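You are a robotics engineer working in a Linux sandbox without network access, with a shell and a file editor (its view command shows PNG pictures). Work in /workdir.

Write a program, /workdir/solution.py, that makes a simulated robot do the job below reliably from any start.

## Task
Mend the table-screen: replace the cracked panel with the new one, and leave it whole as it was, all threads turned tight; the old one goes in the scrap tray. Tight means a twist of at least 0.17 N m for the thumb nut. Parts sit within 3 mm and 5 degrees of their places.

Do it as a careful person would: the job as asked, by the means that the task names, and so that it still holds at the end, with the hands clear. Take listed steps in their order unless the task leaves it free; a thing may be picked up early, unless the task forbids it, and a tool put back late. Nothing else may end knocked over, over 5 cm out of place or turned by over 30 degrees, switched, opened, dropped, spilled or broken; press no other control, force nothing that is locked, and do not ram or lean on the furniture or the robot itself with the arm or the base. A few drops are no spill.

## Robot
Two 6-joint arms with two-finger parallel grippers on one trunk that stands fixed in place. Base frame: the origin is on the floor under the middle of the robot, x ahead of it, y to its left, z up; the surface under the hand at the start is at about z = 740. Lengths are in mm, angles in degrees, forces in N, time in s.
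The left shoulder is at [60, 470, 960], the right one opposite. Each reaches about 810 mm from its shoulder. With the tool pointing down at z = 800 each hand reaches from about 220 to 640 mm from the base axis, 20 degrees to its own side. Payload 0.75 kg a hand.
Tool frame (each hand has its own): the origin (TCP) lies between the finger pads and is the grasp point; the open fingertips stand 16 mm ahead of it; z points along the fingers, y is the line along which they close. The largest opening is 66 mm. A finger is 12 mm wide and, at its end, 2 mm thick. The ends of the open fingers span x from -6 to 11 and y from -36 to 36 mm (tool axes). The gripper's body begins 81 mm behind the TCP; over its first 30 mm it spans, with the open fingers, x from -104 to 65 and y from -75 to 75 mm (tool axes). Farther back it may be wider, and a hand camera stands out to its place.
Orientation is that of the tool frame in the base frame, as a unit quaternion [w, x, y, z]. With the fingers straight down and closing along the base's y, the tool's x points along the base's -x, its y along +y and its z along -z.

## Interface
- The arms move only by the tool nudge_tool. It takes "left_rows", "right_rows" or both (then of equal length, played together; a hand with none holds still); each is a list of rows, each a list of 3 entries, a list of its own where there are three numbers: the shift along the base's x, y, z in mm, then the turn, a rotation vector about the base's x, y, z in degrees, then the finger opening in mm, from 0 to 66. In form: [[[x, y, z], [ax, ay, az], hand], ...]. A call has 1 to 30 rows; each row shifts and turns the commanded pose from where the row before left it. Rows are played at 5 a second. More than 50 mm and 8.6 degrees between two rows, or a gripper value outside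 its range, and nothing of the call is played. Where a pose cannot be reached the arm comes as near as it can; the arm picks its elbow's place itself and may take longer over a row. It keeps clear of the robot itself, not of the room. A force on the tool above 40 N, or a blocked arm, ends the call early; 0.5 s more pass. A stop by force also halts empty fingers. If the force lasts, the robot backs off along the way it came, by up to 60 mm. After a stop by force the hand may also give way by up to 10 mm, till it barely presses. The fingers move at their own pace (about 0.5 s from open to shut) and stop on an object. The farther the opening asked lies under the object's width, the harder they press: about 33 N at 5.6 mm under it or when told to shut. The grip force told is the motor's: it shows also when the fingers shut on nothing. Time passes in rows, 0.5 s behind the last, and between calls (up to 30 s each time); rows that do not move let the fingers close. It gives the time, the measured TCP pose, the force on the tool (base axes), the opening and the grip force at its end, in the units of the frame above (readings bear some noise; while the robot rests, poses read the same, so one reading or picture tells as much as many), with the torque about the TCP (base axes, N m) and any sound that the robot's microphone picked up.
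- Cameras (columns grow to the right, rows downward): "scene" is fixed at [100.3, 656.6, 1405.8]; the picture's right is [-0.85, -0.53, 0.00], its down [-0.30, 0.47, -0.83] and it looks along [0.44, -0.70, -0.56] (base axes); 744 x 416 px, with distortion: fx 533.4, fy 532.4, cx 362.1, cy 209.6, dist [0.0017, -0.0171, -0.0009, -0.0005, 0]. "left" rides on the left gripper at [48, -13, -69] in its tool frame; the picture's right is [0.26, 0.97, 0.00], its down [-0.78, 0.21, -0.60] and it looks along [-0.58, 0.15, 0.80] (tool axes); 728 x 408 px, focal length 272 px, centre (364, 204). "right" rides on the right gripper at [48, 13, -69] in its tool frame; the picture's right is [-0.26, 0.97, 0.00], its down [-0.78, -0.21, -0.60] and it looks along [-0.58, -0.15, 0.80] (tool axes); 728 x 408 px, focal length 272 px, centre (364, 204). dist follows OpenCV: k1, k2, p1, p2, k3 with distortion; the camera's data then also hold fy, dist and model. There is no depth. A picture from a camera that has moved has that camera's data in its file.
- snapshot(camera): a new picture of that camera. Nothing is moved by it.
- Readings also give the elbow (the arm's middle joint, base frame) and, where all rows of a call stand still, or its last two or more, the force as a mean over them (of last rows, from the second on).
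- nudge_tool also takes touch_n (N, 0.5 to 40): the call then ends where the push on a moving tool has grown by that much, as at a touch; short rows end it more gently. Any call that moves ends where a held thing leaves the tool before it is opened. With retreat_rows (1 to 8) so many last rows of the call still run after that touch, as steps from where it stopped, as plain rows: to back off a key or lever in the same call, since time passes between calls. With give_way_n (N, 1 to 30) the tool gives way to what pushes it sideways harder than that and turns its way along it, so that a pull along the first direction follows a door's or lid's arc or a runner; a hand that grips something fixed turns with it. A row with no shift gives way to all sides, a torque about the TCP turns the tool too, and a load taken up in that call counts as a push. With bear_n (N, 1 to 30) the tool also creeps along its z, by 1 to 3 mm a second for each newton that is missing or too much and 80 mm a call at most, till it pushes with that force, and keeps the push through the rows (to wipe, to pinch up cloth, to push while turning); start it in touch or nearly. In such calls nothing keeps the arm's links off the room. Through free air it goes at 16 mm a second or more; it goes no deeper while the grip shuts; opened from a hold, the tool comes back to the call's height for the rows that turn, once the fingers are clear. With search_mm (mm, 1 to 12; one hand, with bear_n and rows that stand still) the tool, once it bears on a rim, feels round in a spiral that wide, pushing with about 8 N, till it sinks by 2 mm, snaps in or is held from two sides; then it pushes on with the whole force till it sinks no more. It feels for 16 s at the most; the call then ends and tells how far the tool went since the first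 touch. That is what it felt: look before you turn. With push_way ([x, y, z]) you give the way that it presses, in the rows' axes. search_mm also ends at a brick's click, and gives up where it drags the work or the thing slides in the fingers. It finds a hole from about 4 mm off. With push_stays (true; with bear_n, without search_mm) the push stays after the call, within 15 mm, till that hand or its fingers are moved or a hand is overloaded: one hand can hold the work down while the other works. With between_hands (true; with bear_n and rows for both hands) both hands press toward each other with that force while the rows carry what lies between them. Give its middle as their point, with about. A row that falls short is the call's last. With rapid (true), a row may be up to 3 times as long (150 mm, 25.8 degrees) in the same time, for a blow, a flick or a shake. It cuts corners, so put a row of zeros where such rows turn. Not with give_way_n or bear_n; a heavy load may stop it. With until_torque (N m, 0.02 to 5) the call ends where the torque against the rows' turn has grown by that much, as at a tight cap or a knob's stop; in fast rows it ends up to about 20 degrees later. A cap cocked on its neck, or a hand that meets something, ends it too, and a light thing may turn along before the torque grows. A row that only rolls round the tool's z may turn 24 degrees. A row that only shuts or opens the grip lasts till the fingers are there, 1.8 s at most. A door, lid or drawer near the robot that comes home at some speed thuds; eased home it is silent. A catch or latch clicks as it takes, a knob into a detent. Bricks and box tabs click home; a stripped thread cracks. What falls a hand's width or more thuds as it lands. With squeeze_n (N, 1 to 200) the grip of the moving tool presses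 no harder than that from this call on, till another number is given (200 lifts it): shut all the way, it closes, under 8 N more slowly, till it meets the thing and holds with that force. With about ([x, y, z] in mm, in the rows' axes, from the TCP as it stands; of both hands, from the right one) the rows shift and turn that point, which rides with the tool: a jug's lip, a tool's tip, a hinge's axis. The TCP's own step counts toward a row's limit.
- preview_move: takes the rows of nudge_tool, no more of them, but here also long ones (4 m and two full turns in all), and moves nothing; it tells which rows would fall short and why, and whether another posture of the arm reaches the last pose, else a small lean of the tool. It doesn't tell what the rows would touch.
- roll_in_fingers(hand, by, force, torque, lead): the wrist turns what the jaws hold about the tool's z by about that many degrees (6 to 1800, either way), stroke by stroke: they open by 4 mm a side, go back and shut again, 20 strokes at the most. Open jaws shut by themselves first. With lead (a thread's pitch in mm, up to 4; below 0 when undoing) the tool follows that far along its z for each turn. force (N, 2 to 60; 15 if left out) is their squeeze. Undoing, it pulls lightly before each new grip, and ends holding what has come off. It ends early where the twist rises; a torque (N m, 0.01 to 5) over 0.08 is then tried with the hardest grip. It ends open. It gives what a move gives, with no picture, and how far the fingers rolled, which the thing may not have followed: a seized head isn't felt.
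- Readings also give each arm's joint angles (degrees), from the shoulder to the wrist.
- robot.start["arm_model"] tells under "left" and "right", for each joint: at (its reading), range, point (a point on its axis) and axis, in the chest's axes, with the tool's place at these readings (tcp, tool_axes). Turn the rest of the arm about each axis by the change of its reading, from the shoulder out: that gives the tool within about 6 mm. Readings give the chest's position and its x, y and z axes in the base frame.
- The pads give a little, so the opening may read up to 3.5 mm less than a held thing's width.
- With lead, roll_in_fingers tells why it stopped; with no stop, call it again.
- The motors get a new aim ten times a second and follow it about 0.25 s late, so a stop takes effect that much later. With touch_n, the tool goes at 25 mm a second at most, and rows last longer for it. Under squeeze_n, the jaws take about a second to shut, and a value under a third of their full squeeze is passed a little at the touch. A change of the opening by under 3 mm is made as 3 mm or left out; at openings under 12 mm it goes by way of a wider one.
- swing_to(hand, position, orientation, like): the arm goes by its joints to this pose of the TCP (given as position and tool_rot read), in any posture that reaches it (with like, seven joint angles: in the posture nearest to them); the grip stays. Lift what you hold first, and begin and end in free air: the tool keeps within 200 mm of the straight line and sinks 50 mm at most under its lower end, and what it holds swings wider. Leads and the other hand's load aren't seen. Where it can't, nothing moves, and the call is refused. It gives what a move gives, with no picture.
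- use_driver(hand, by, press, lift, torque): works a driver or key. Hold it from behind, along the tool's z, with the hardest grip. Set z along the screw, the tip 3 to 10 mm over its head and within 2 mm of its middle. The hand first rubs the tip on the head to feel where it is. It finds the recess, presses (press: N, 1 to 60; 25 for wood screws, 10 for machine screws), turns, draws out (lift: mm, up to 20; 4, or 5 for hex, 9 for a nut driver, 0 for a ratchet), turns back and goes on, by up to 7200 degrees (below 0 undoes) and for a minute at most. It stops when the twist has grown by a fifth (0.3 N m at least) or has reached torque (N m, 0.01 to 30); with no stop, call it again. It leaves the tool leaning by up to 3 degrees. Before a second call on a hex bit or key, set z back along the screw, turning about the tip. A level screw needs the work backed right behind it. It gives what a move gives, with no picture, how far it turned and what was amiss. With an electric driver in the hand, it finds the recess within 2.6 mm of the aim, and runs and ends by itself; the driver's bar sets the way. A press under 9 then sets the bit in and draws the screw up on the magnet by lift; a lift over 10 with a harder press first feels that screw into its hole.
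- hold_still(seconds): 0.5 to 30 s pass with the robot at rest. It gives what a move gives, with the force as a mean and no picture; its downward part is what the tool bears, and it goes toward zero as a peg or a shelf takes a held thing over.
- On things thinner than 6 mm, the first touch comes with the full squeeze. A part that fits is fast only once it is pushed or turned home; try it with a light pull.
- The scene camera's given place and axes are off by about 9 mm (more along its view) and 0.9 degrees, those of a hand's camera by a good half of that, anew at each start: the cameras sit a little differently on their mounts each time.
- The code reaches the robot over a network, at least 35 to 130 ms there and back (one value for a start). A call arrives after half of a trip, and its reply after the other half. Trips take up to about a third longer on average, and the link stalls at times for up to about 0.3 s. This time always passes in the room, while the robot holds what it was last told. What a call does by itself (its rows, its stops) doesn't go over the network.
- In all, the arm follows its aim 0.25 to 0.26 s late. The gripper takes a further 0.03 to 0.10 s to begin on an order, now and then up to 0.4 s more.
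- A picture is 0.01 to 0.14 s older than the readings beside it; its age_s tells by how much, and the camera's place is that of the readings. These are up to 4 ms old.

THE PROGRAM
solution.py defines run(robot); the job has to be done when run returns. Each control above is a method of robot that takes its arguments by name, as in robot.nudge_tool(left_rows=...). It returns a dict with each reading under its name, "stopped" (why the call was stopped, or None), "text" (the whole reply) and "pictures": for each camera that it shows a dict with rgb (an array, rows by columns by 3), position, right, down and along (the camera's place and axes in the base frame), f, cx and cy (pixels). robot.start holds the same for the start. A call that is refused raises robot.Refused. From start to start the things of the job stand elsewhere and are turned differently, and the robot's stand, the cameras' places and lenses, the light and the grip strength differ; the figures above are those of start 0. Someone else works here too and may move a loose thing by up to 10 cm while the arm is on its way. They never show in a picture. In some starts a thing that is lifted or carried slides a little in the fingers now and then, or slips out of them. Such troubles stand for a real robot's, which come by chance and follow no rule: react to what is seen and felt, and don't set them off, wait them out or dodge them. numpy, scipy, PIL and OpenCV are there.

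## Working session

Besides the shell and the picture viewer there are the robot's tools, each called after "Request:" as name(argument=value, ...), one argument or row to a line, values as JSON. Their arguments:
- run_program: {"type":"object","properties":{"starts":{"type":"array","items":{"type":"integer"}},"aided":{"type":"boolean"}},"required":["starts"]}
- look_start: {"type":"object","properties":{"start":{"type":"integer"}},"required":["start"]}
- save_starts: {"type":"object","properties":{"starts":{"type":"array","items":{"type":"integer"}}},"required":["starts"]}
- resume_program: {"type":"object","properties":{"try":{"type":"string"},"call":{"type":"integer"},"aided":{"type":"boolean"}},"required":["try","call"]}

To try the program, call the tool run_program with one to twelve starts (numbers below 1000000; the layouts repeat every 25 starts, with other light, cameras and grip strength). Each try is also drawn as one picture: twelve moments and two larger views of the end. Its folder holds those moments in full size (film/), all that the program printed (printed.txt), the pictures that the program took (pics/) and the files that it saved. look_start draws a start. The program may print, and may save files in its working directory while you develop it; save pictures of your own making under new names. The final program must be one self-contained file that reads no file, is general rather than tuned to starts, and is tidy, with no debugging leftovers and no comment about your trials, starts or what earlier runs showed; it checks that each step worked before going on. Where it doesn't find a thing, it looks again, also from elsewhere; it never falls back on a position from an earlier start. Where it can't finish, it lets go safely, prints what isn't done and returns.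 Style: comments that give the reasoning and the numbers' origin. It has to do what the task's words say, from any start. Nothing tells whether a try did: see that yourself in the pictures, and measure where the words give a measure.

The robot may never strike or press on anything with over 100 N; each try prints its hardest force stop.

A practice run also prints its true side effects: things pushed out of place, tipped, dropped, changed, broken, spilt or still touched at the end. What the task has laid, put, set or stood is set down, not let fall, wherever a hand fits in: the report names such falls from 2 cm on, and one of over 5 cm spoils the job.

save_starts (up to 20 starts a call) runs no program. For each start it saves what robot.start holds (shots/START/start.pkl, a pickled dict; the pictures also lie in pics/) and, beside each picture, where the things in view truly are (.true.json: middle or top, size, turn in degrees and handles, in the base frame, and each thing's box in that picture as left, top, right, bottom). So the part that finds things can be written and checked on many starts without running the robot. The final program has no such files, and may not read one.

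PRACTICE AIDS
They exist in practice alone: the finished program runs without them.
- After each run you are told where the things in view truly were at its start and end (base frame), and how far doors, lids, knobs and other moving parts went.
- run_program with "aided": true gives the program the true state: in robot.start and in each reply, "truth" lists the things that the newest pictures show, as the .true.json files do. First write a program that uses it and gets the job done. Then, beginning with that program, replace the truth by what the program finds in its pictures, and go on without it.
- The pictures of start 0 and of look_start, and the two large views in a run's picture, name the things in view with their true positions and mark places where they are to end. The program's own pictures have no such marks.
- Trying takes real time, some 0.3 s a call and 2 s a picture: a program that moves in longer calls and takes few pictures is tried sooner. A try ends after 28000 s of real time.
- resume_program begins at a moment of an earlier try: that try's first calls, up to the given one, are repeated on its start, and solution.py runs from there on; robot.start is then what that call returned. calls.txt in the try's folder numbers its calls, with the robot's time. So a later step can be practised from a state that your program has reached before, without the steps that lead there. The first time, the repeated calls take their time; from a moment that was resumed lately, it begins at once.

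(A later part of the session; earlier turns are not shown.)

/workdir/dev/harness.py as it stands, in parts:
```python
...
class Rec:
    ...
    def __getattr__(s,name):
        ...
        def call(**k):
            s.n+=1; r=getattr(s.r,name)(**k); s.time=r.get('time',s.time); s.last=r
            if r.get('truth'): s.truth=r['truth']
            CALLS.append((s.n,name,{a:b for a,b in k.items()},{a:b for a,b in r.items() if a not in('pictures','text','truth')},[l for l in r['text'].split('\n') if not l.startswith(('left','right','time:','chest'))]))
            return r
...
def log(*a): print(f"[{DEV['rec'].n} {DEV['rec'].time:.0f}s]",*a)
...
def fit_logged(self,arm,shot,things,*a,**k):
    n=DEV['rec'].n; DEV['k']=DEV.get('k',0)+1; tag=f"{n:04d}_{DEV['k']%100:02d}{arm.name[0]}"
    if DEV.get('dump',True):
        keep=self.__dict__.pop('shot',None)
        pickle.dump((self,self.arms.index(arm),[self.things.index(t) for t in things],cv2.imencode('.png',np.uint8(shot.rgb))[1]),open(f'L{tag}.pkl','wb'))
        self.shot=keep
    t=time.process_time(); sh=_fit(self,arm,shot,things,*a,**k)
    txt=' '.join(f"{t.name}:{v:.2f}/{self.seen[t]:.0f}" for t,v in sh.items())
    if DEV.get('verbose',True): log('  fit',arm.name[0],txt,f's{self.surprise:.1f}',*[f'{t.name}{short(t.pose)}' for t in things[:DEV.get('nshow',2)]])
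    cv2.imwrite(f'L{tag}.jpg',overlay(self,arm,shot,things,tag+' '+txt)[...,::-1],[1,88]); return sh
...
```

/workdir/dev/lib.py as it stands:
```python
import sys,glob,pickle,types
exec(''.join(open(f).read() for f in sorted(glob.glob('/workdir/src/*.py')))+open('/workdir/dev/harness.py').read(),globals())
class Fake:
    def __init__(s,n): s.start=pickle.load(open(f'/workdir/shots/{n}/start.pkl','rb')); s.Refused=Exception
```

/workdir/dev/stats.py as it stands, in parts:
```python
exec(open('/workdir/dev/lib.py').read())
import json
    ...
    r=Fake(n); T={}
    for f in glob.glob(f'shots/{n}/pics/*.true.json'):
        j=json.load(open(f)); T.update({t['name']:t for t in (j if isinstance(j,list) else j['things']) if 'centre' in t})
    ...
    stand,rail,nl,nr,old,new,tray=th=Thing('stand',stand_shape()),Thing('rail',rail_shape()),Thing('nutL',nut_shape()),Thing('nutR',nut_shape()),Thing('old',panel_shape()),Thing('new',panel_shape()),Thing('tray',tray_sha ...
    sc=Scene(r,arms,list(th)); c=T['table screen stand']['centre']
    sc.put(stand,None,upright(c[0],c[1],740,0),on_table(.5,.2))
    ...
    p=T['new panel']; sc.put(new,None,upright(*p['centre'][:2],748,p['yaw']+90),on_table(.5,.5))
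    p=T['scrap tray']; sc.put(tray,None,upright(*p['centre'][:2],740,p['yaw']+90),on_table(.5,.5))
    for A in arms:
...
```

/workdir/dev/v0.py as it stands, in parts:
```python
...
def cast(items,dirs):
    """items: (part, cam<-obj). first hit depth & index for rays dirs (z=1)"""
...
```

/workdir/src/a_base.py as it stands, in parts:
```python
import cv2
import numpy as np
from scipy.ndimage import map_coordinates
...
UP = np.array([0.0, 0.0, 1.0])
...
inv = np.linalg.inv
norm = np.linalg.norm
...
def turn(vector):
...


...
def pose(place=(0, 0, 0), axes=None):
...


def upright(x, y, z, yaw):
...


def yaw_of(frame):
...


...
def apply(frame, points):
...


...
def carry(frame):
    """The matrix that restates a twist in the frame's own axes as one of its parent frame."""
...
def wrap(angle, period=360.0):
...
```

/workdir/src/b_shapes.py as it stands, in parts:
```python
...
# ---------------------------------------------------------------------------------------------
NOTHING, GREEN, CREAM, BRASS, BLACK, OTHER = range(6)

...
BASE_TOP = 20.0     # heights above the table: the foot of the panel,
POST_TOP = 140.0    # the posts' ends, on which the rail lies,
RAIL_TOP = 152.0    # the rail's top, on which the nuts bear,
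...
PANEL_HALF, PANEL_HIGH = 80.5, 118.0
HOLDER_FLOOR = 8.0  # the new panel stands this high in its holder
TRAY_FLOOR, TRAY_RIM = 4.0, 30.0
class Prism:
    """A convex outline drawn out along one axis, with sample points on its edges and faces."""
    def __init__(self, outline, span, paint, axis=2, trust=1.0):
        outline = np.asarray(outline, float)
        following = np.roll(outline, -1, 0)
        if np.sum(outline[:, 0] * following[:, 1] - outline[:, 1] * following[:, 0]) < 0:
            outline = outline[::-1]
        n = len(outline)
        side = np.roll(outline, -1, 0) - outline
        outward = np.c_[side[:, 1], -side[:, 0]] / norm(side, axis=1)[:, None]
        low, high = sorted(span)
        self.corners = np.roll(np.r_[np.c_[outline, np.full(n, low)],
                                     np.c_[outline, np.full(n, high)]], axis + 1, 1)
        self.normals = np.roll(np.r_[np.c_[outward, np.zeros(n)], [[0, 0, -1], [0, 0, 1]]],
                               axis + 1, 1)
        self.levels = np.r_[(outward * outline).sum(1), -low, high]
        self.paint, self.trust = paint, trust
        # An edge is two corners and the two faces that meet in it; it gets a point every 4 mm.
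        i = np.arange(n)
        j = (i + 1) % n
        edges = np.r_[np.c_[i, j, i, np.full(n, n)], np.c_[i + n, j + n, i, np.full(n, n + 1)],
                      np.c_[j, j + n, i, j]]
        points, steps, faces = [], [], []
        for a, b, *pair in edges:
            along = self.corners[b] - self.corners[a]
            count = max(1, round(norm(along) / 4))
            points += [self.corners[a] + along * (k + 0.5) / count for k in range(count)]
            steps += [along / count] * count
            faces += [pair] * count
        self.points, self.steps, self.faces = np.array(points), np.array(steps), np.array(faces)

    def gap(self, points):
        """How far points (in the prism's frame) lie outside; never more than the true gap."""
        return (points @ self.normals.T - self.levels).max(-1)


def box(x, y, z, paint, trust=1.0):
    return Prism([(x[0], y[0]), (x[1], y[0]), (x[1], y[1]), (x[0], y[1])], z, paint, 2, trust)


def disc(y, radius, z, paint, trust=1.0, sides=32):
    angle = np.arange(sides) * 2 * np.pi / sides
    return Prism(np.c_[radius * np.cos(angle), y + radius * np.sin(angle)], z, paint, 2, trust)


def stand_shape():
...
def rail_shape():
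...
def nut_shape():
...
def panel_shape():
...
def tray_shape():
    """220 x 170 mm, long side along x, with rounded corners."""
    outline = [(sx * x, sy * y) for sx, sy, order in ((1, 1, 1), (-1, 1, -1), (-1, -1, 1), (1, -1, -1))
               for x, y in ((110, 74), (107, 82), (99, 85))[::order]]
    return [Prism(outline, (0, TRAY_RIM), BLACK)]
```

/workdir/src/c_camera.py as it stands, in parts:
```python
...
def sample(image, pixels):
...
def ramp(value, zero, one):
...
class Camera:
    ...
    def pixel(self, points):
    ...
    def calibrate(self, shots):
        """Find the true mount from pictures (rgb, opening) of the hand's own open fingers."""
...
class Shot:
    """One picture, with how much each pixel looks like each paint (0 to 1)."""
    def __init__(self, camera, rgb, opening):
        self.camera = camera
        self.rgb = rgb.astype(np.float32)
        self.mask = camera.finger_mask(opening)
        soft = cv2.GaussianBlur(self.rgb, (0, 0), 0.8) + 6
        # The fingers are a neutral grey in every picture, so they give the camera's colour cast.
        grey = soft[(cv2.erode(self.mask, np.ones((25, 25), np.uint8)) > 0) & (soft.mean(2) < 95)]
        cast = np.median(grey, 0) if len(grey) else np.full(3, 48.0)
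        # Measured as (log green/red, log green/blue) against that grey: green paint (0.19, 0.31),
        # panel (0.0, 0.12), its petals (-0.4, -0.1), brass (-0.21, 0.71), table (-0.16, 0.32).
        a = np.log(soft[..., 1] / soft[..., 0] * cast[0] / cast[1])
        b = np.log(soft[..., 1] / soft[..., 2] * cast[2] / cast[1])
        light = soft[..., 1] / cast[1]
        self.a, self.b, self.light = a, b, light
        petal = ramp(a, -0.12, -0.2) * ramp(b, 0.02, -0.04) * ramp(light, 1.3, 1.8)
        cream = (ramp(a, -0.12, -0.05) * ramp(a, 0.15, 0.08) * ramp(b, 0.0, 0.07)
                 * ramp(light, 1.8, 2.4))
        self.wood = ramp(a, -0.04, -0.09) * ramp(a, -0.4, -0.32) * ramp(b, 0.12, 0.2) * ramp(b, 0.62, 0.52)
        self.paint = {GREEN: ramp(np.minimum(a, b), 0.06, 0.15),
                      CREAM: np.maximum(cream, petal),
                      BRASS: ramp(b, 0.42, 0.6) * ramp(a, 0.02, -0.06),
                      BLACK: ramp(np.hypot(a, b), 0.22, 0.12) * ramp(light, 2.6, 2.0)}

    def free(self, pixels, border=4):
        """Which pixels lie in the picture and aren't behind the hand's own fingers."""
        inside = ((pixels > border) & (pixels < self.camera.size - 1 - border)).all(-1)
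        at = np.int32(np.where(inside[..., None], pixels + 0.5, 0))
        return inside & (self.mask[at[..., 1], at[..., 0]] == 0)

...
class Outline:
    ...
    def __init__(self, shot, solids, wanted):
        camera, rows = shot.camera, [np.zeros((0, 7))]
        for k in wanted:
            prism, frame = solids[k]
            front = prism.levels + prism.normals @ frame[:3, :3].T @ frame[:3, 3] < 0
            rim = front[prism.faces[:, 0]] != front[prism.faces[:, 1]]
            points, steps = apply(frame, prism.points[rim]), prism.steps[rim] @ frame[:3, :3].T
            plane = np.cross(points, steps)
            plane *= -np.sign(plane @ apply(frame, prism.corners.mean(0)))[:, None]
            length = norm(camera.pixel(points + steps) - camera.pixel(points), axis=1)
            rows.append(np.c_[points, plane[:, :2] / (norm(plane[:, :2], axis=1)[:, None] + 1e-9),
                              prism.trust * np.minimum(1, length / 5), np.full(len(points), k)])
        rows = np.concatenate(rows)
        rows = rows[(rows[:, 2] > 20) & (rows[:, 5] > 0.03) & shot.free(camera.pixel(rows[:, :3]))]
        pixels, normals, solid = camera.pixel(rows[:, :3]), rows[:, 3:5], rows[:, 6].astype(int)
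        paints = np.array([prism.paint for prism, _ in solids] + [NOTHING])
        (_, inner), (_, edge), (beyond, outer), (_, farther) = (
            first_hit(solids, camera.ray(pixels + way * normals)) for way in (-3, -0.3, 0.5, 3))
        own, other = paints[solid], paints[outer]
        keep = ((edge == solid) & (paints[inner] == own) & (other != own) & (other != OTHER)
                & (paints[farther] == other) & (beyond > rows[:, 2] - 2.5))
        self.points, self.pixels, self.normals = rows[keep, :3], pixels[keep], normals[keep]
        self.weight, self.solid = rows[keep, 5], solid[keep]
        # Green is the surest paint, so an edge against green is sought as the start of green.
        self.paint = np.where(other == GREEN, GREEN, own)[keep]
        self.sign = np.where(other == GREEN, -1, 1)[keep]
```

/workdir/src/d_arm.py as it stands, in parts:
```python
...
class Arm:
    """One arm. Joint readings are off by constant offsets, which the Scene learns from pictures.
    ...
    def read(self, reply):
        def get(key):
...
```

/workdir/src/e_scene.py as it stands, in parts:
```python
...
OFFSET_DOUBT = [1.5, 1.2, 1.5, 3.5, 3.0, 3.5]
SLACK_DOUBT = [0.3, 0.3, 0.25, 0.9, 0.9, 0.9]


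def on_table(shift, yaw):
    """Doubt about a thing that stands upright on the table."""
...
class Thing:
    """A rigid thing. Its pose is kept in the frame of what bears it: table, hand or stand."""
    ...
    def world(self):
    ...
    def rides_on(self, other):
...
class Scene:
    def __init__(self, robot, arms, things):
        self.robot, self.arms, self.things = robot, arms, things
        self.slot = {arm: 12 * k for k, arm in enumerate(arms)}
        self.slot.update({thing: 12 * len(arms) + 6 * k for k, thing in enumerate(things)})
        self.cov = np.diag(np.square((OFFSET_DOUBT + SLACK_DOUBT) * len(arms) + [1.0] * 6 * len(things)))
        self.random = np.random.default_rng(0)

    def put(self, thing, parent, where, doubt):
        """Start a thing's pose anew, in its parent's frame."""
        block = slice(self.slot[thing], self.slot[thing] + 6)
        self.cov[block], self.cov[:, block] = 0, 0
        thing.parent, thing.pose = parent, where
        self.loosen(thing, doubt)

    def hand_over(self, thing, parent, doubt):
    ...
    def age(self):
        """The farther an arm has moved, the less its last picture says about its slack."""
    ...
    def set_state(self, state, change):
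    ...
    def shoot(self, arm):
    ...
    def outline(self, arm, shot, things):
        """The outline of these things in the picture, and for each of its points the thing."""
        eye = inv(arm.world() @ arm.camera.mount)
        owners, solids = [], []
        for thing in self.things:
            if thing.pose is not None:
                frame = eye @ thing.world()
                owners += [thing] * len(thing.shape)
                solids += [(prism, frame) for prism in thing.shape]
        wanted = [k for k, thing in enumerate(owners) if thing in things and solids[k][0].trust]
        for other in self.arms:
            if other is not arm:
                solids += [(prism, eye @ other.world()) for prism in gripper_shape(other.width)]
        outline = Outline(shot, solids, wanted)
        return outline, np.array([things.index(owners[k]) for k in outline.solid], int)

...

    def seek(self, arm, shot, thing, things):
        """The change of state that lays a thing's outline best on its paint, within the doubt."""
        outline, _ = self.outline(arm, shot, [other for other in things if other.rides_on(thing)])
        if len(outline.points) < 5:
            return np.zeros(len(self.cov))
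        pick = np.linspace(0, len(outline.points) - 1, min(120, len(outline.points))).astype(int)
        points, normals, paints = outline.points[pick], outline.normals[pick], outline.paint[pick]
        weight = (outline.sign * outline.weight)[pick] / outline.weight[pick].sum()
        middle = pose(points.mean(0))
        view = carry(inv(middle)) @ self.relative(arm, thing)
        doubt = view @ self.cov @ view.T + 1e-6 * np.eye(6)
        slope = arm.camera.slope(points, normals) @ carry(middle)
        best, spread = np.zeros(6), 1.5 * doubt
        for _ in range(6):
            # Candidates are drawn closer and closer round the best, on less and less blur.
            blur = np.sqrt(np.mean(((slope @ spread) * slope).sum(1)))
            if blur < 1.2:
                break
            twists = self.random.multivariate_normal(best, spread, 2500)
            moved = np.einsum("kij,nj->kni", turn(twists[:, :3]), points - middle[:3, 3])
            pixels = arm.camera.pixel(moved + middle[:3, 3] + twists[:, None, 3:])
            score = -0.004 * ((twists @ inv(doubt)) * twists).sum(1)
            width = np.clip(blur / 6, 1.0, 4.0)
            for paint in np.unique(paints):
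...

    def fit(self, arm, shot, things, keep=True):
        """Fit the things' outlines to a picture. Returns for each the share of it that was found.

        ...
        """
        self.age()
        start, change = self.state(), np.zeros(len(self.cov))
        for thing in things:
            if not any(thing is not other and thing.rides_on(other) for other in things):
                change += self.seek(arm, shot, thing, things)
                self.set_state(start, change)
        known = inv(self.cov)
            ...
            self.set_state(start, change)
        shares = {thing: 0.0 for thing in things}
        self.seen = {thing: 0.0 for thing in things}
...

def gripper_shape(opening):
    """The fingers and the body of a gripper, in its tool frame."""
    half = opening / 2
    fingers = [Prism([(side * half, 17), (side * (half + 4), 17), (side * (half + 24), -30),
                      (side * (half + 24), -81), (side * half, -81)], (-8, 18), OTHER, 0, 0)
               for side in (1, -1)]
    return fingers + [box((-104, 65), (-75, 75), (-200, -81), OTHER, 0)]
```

View /tmp/g.png

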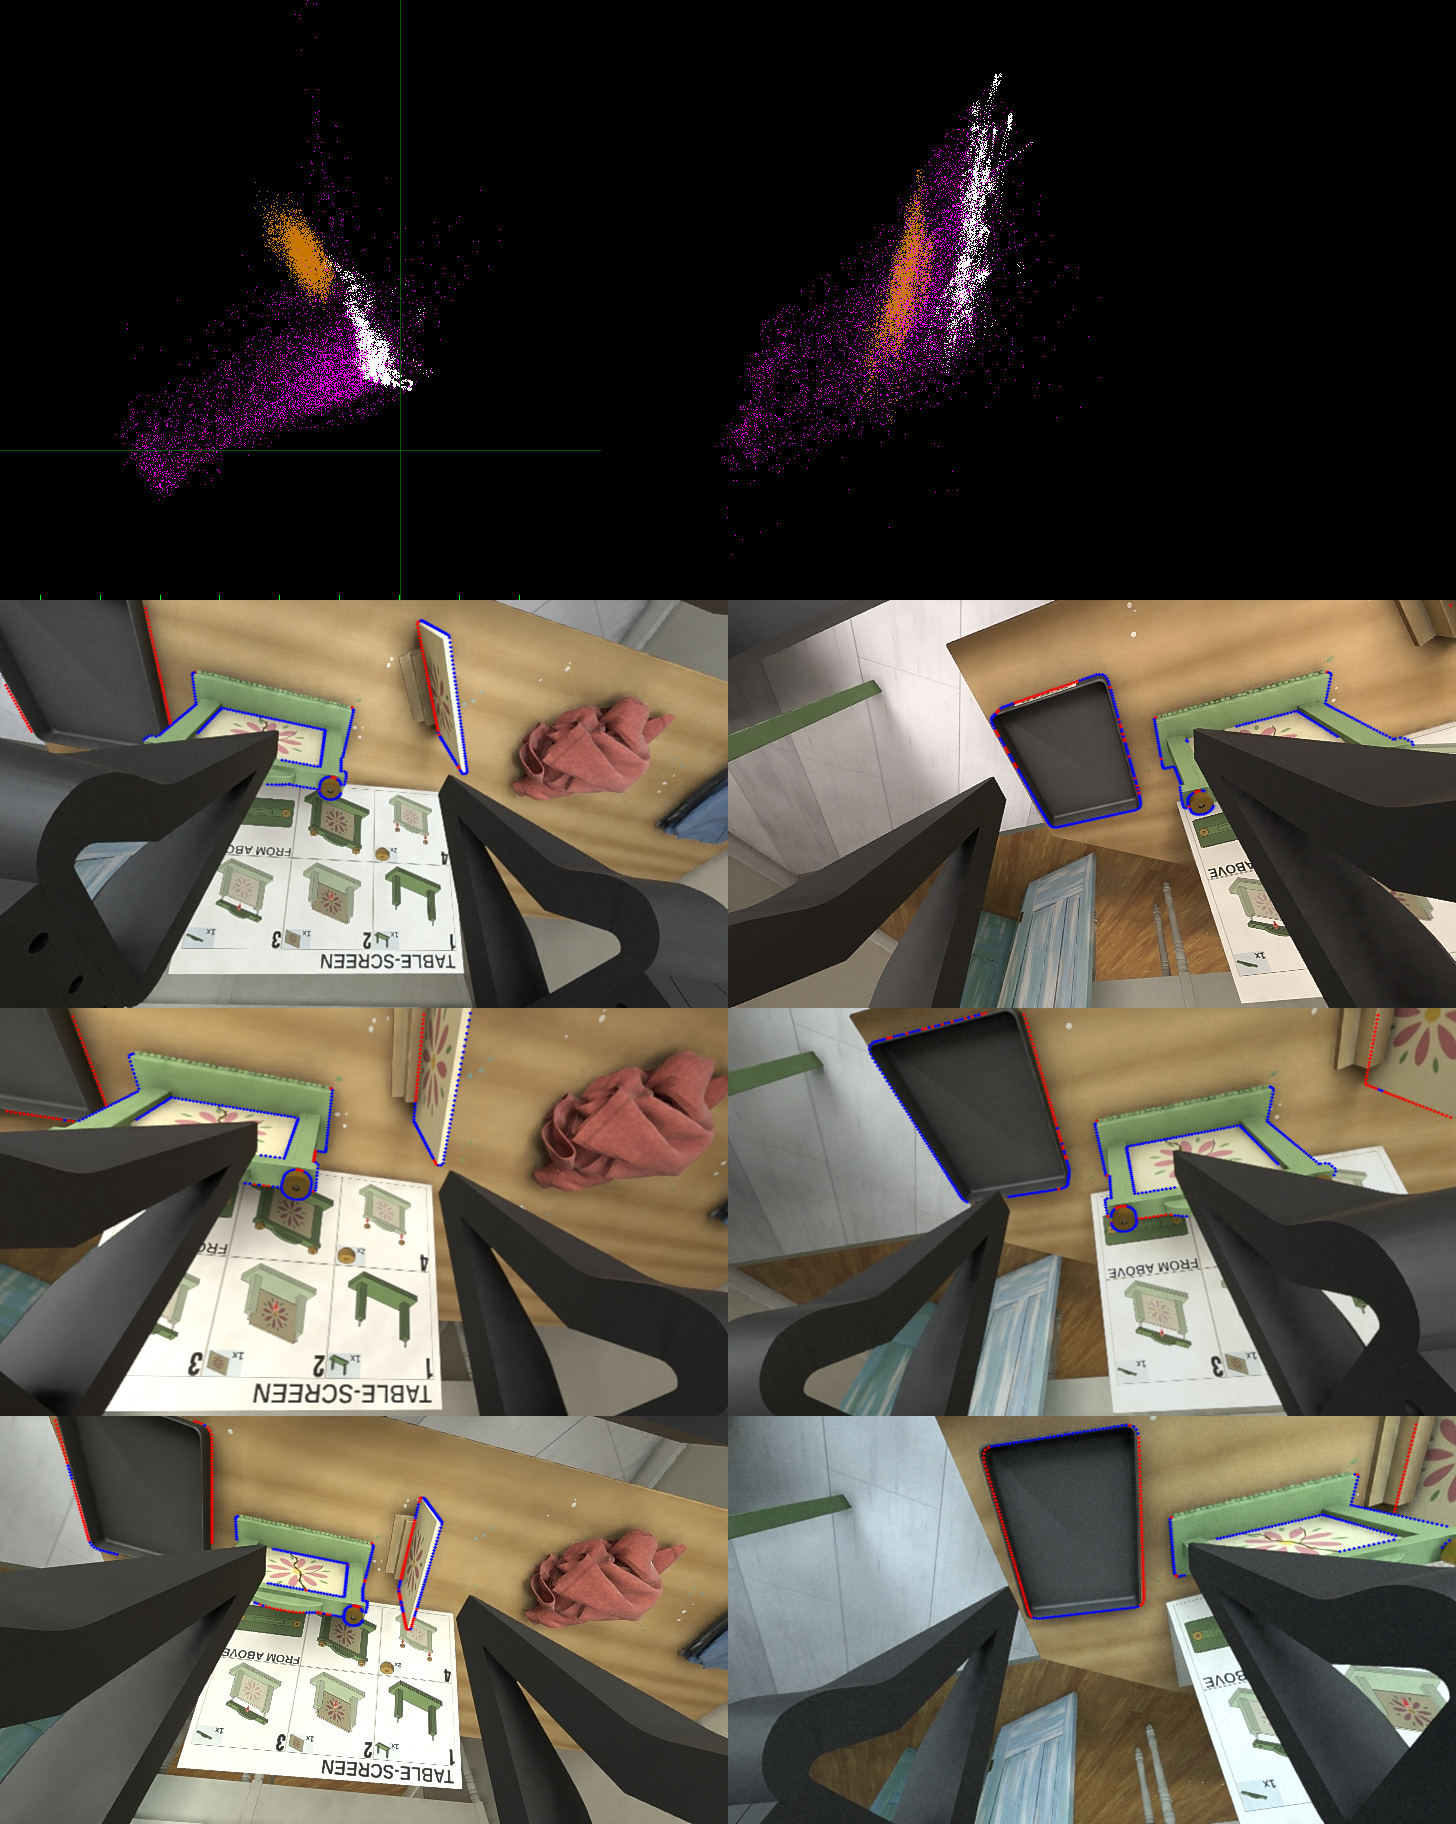

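```bash
cd /workdir; python3 - <<'E'
s=open('src/c_camera.py').read()
a=s.index("        # Measured as (log green/red"); b=s.index("    def free(self")
s=s[:a]+'''        # Measured as (log green/red, log green/blue) against that grey: green paint (0.19, 0.31),
        # brass (-0.21, 0.71), table (-0.16, 0.32), paper (0, 0), panel from (0, 0.12) in the
        # light to (-0.09, 0.3) in the shade, and its petals (-0.4, 0).
        a = np.log(soft[..., 1] / soft[..., 0] * cast[0] / cast[1])
        b = np.log(soft[..., 1] / soft[..., 2] * cast[2] / cast[1])
        light = soft[..., 1] / cast[1]
        self.a, self.b, self.light = a, b, light
        plain = ramp(a, -0.125, -0.085) * ramp(b, 0.45, 0.36)
        petal = ramp(b - a / 2, 0.33, 0.27) * ramp(a, -0.5, -0.44)
        self.paint = {
            GREEN: ramp(np.minimum(a, b), 0.06, 0.15),
            CREAM: (np.maximum(plain, petal) * ramp(a, 0.13, 0.06) * ramp(b - a / 3, 0.04, 0.08)
                    * ramp(light, 1.4, 2.0)),
            BRASS: ramp(b, 0.42, 0.6) * ramp(a, 0.02, -0.06),
            BLACK: ramp(np.hypot(a, b), 0.22, 0.12) * ramp(light, 2.6, 2.0),
            WOOD: (ramp(a, -0.05, -0.1) * ramp(a, -0.36, -0.3) * ramp(b, 0.14, 0.2)
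                   * ramp(b, 0.58, 0.5))}

'''+s[b:]
open('src/c_camera.py','w').write(s)

s=open('src/b_shapes.py').read()
s=s.replace("NOTHING, GREEN, CREAM, BRASS, BLACK, OTHER = range(6)","NOTHING, GREEN, CREAM, BRASS, BLACK, WOOD, OTHER = range(7)\n\nTABLE = 740.0")
s=s.replace("TABLE = 740.0\n\nSTUD_Y","TABLE = 740.0\nSTUD_Y")
s=s.replace('''        self.points, self.steps, self.faces = np.array(points), np.array(steps), np.array(faces)
''','''        self.points, self.steps, self.faces = np.array(points), np.array(steps), np.array(faces)

    def patches(self, random):
        """Random points on the faces, about one to 150 mm2, and their normals times their areas."""
        n = len(self.corners) // 2
        i = np.arange(n)
        j = (i + 1) % n
        triangles = np.r_[np.c_[i, j, j + n, i], np.c_[i, i + n, j + n, i],
                          np.c_[0 * i, i, j, 0 * i + n], np.c_[0 * i + n, i + n, j + n, 0 * i + n + 1]]
        corners = self.corners[triangles[:, :3]]
        areas = norm(np.cross(corners[:, 1] - corners[:, 0], corners[:, 2] - corners[:, 0]), axis=1) / 2
        count = int(np.clip(areas.sum() / 150, 40, 250))
        pick = np.searchsorted(np.cumsum(areas), (np.arange(count) + 0.5) / count * areas.sum())
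        points = np.einsum("nk,nkd->nd", random.dirichlet([1, 1, 1], count), corners[pick])
        return points, self.normals[triangles[pick, 3]] * areas.sum() / count
''')
s=s.replace("return [Prism(outline, (0, TRAY_RIM), BLACK)]","return [Prism(outline, (0, TRAY_RIM), BLACK, 2, 0.3)]")
s+='''def gripper_shape(opening):
    """The fingers, the camera, the body and the wrist of a gripper, in its tool frame."""
    parts = [box((-104, 65), (-75, 75), (-111, -81), OTHER, 0),
             box((-104, 80), (-80, 80), (-150, -111), OTHER, 0),
             box((-50, 50), (-50, 50), (-240, -150), OTHER, 0),
             box((30, 75), (-40, 40), (-81, -58), OTHER, 0)]
    for side in (1, -1):
        inner = side * opening / 2
        parts += [Prism([(16, -2), (16, 9), (0, 12), (0, -8)], (inner, inner + side * 9), OTHER, 1, 0),
                  Prism([(0, -8), (0, 12), (-27, 18), (-27, -17)], (inner, inner + side * 21), OTHER, 1, 0),
                  Prism([(-27, -17), (-27, 18), (-42, 24), (-81, 24), (-81, -35)],
                        (inner + side * 3, inner + side * 45), OTHER, 1, 0)]
    return parts


'''
open('src/b_shapes.py','w').write(s)

s=open('src/e_scene.py').read()
s=s[:s.index("def gripper_shape")]
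s=s.replace('''        self.random = np.random.default_rng(0)
''','''        self.random = np.random.default_rng(0)
        self.cells = np.stack(np.meshgrid(np.arange(150, 700, 10.0), np.arange(-700, 800, 10.0), TABLE,
                                          indexing="ij"), -1)[:, :, 0]
        self.bare = np.zeros(self.cells.shape[:2], np.float32)  # where bare table has been seen

    def group(self, thing):
        """The thing, and all that rides on it."""
        return [thing] + [other for other in self.things if other is not thing and other.rides_on(thing)]
''')
s=s.replace('''    def seek(self, arm, shot, thing, things):''','''    def seek(self, arm, shot, thing, things, near):''')
s=s.replace('''        best, spread = np.zeros(6), 1.5 * doubt
''','''        best, spread = np.zeros(6), 1.5 * doubt
        if near:
            # The thing lies on its paint already; just its depth and its turn are still open.
            spread = inv(inv(spread) + np.diag(1 / np.array([8, 8, 8, 12, 12, 30.0]) ** 2))
''')
a=s.index("    def fit(self"); b=s.index("        self.age()\n        start")
s=s[:a]+'''    def fit(self, arm, shot, things, near=False):
        """Fit the things' outlines to a picture. Returns the share of them that it bears out.

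        Under SURE, nothing is changed.
        """
'''+s[b:]
s=s.replace("self.seek(arm, shot, thing, things)\n","self.seek(arm, shot, thing, things, near)\n")
a=s.index("        shares = {thing: 0.0")
s=s[:a]+'''        self.shares = {thing: 0.0 for thing in things}
        self.seen = {thing: 0.0 for thing in things}
        share = 0.0
        if len(owner):
            borne = outline.weight * found * (np.abs(way - rows @ step) < 1.2)
            # Less than about 25 px of outline says too little to call a thing found.
            for k, thing in enumerate(things):
                self.seen[thing] = outline.weight[owner == k].sum()
                self.shares[thing] = borne[owner == k].sum() / max(self.seen[thing], 5)
            share = borne.sum() / max(outline.weight.sum(), 5)
        self.surprise = np.sqrt(change @ known @ change)
        if share > SURE:
            self.cov = inv(known + gained)
            self.cov = (self.cov + self.cov.T) / 2
        else:
            self.set_state(start, 0 * change)
        return share

    def look(self, arm, *things):
        """Take a picture and fit these things, with all that rides on them. True if they fit."""
        self.shot = self.shoot(arm)
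        return self.fit(arm, self.shot, [other for thing in things for other in self.group(thing)]) > SURE

    def covered(self, arm, shot, things):
        """The pixels behind the hand's own fingers, the other gripper or one of these things."""
        eye, mask = inv(arm.world() @ arm.camera.mount), shot.mask.copy()
        for prism, frame in self.solids(things, [other for other in self.arms if other is not arm]):
            corners = apply(eye @ frame, prism.corners)
            if corners[:, 2].min() > 5:
                cv2.fillConvexPoly(mask, cv2.convexHull(np.int32(arm.camera.pixel(corners))), 1)
        return cv2.dilate(mask, np.ones((5, 5), np.uint8))

    def note_table(self, arm, shot):
        """Enter into the map where the picture shows bare table, and where something else."""
        points = apply(inv(arm.world() @ arm.camera.mount), self.cells)
        pixels = arm.camera.pixel(points)
        seen = shot.free(pixels) & (points[..., 2] > 20) & (norm(points, axis=2) < 650)
        seen &= sample(self.covered(arm, shot, self.things), pixels) == 0
        # The median wipes out specks of paint, which are up to 8 mm wide.
        wood = cv2.medianBlur(np.uint8(255 * shot.paint[WOOD]), 13) / 255
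        self.bare[seen] = sample(wood, pixels)[seen]

    def find(self, arm, shot, thing, rest, places, yaws):
        """Try a thing at all these places and turns on the table, and fit it at the best of them.

        Rest is its pose as it lies or stands at the origin. True if it is found.
        """
        before = thing.parent, thing.pose, self.cov.copy()
        thing.parent, thing.pose = None, rest
        group = self.group(thing)
        patches = [(prism.paint, *prism.patches(self.random), frame)
                   for prism, frame in self.solids(group) if prism.trust]
        points = np.concatenate([apply(frame, at) for _, at, _, frame in patches])
        areas = np.concatenate([area @ frame[:3, :3].T for _, _, area, frame in patches])
        paints = np.concatenate([[paint] * len(at) for paint, at, _, _ in patches])
        # A pixel counts for its own paint, and against where it has none of the group's paints.
        alien = 1 - np.max([shot.paint[paint] for paint in set(paints)], 0)
        free = 1 - self.covered(arm, shot, [other for other in self.things if other not in group])
        maps = np.zeros((OTHER,) + free.shape, np.float32)
        for paint in set(paints):
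            maps[paint, 1:-1, 1:-1] = (cv2.GaussianBlur(shot.paint[paint] - alien, (0, 0), 2) * free)[1:-1, 1:-1]
        eye = inv(arm.world() @ arm.camera.mount)
        origins, scores = apply(eye, places), []
        for yaw in yaws:
            axes = eye[:3, :3] @ turn(UP * yaw)
            at = np.float32(origins[:, None] + points @ axes.T)
            size = np.maximum(-(at * (areas @ axes.T)).sum(2), 0) / np.maximum(at[..., 2], 50) ** 3
            pixels = np.int32(np.clip(arm.camera.pixel(at) + 0.5, 0, arm.camera.size - 1))
            scores.append((maps[paints, pixels[..., 1], pixels[..., 0]] * size).sum(1))
        best_yaw, best_place = np.unravel_index(np.argmax(scores), np.shape(scores))
        self.put(thing, None, upright(*places[best_place], yaws[best_yaw]) @ rest, [0.01] * 6)
        block = slice(self.slot[thing], self.slot[thing] + 6)
        axes = carry(pose(axes=rest[:3, :3].T))
        self.cov[block, block] += axes @ np.diag(np.square(on_table(30, 10 if len(yaws) > 1 else 0))) @ axes.T
        if np.max(scores) * arm.camera.f ** 2 > 40 and self.fit(arm, shot, group, near=True) > SURE:
            return True
        thing.parent, thing.pose, self.cov = before
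        return False

    def solids(self, things, arms=()):
        """All prisms of these things and grippers, each with its pose."""
        out = [(prism, thing.world()) for thing in things if thing.pose is not None for prism in thing.shape]
        return out + [(prism, arm.world()) for arm in arms for prism in gripper_shape(round(arm.width))]


def clearance(moving, fixed):
    """About the least gap between two sets of solids; below 0 where they meet."""
    least = np.inf
    for prism, frame in moving:
        for other, other_frame in fixed:
            relative = inv(other_frame) @ frame
            if other.gap(apply(relative, prism.middle)) - prism.radius < least:
                least = min(least, other.gap(apply(relative, prism.points)).min(),
                            prism.gap(apply(inv(relative), other.points)).min())
    return least


'''
s=s.replace("SLACK_DOUBT = [0.3, 0.3, 0.25, 0.9, 0.9, 0.9]\n","SLACK_DOUBT = [0.3, 0.3, 0.25, 0.9, 0.9, 0.9]\nSURE = 0.6  # things that are in place show 0.7 to 1.0 of their outline, misplaced ones under 0.5\n")
s=s.replace("gripper_shape(other.width)","gripper_shape(round(other.width))")
open('src/e_scene.py','w').write(s)
s=open('src/b_shapes.py').read()
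s=s.replace("        self.paint, self.trust = paint, trust\n","        self.paint, self.trust = paint, trust\n        self.middle = self.corners.mean(0)\n        self.radius = norm(self.corners - self.middle, axis=1).max()\n")
s=s.replace("def gripper_shape(opening):","@lru_cache\ndef gripper_shape(opening):")
open('src/b_shapes.py','w').write(s)
s=open('src/a_base.py').read()
s=s.replace("import cv2\n","from functools import lru_cache\nfrom itertools import product\n\nimport cv2\n",1)
open('src/a_base.py','w').write(s)
s=open('src/c_camera.py').read()
s=s.replace("apply(frame, prism.corners.mean(0))","apply(frame, prism.middle)")
open('src/c_camera.py','w').write(s)
h=open('dev/harness.py').read()
h=h.replace("""txt=' '.join(f"{t.name}:{v:.2f}/{self.seen[t]:.0f}" for t,v in sh.items())""","""txt='%.2f '%sh+' '.join(f"{t.name}:{v:.2f}/{self.seen[t]:.0f}" for t,v in self.shares.items())""")
open('dev/harness.py','w').write(h)
E
cat > dev/findtest.py <<'E'
exec(open('/workdir/dev/lib.py').read())
import json
Scene.fit=_fit
def grid(x,y,s): return np.array([(a,b,TABLE) for a in np.arange(*x,s) for b in np.arange(*y,s)])
for n in range(25):
    r=Fake(n); T={}
    for f in glob.glob(f'shots/{n}/pics/*.true.json'):
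        j=json.load(open(f)); T.update({t['name']:t for t in (j if isinstance(j,list) else j['things']) if 'centre' in t})
    arms=[Arm(r,h) for h in('left','right')]
    stand,rail,nl,nr,old,new,tray=th=Thing('stand',stand_shape()),Thing('rail',rail_shape()),Thing('nutL',nut_shape()),Thing('nutR',nut_shape()),Thing('old',panel_shape()),Thing('new',panel_shape()),Thing('tray',tray_shape())
    sc=Scene(r,arms,list(th))
    sc.put(rail,stand,pose((0,0,POST_TOP)),[.1]*6); sc.put(old,stand,pose((0,0,BASE_TOP)),[.1]*6)
    sc.put(nl,stand,pose((0,88,RAIL_TOP)),[.1]*6); sc.put(nr,stand,pose((0,-88,RAIL_TOP)),[.1]*6)
    out=[n]; t0=time.time(); shots={}
    def err(t,name,per=180): return '(%.0f %.0f %.0f)'%(*(t.pose[:2,3]-T[name]['centre'][:2]),wrap(yaw_of(t.pose)-T[name]['yaw']-90,per))
    for A in arms:
        rgb=r.start['pictures'][A.name]['rgb']; A.camera.calibrate([(rgb,A.width)]); s=shots[A]=Shot(A.camera,rgb,A.width)
        if stand.pose is None: ok=sc.find(A,s,stand,np.eye(4),grid((280,640),(-300,330),15),np.arange(-45,46,9))
        else: ok=sc.fit(A,s,sc.group(stand))>SURE
        out+=[A.name[0],ok and err(stand,'table screen stand')]
    L,R=arms; x0=stand.pose[0,3]
    ok=sc.find(L,shots[L],new,pose((0,0,8)),grid((220,x0+100),(-400,600),10),np.arange(0,180,7.5)); out+=['new',ok and err(new,'new panel'),'%.2f'%sc.shares.get(new,-1)]
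    ok=sc.find(R,shots[R],tray,np.eye(4),grid((220,x0+100),(-500,500),15),np.arange(0,180,10)); out+=['tray',ok and err(tray,'scrap tray'),'%.2f'%sc.shares.get(tray,-1)]
    print(*out,'%.1fs'%(time.time()-t0))
E
OMP_NUM_THREADS=1 python3 dev/findtest.py
```

```text
0 l (3 10 1) r (-3 -1 -2) new (2 0 -1) 0.74 tray (-10 -3 -1) 0.93 11.1s
1 l (-6 -2 -2) r (-3 -0 -0) new (-1 -0 -0) 0.76 tray (0 -3 0) 0.84 12.0s
2 l (1 6 0) r (-2 1 1) new False 0.27 tray (1 -1 1) 0.82 11.2s
3 l (5 11 3) r (0 6 2) new (-7 2 2) 0.71 tray False 0.41 11.7sTraceback (most recent call last):
  File "/workdir/dev/findtest.py", line 21, in <module>
    L,R=arms; x0=stand.pose[0,3]
                 ~~~~~~~~~~^^^^^
TypeError: 'NoneType' object is not subscriptable
```

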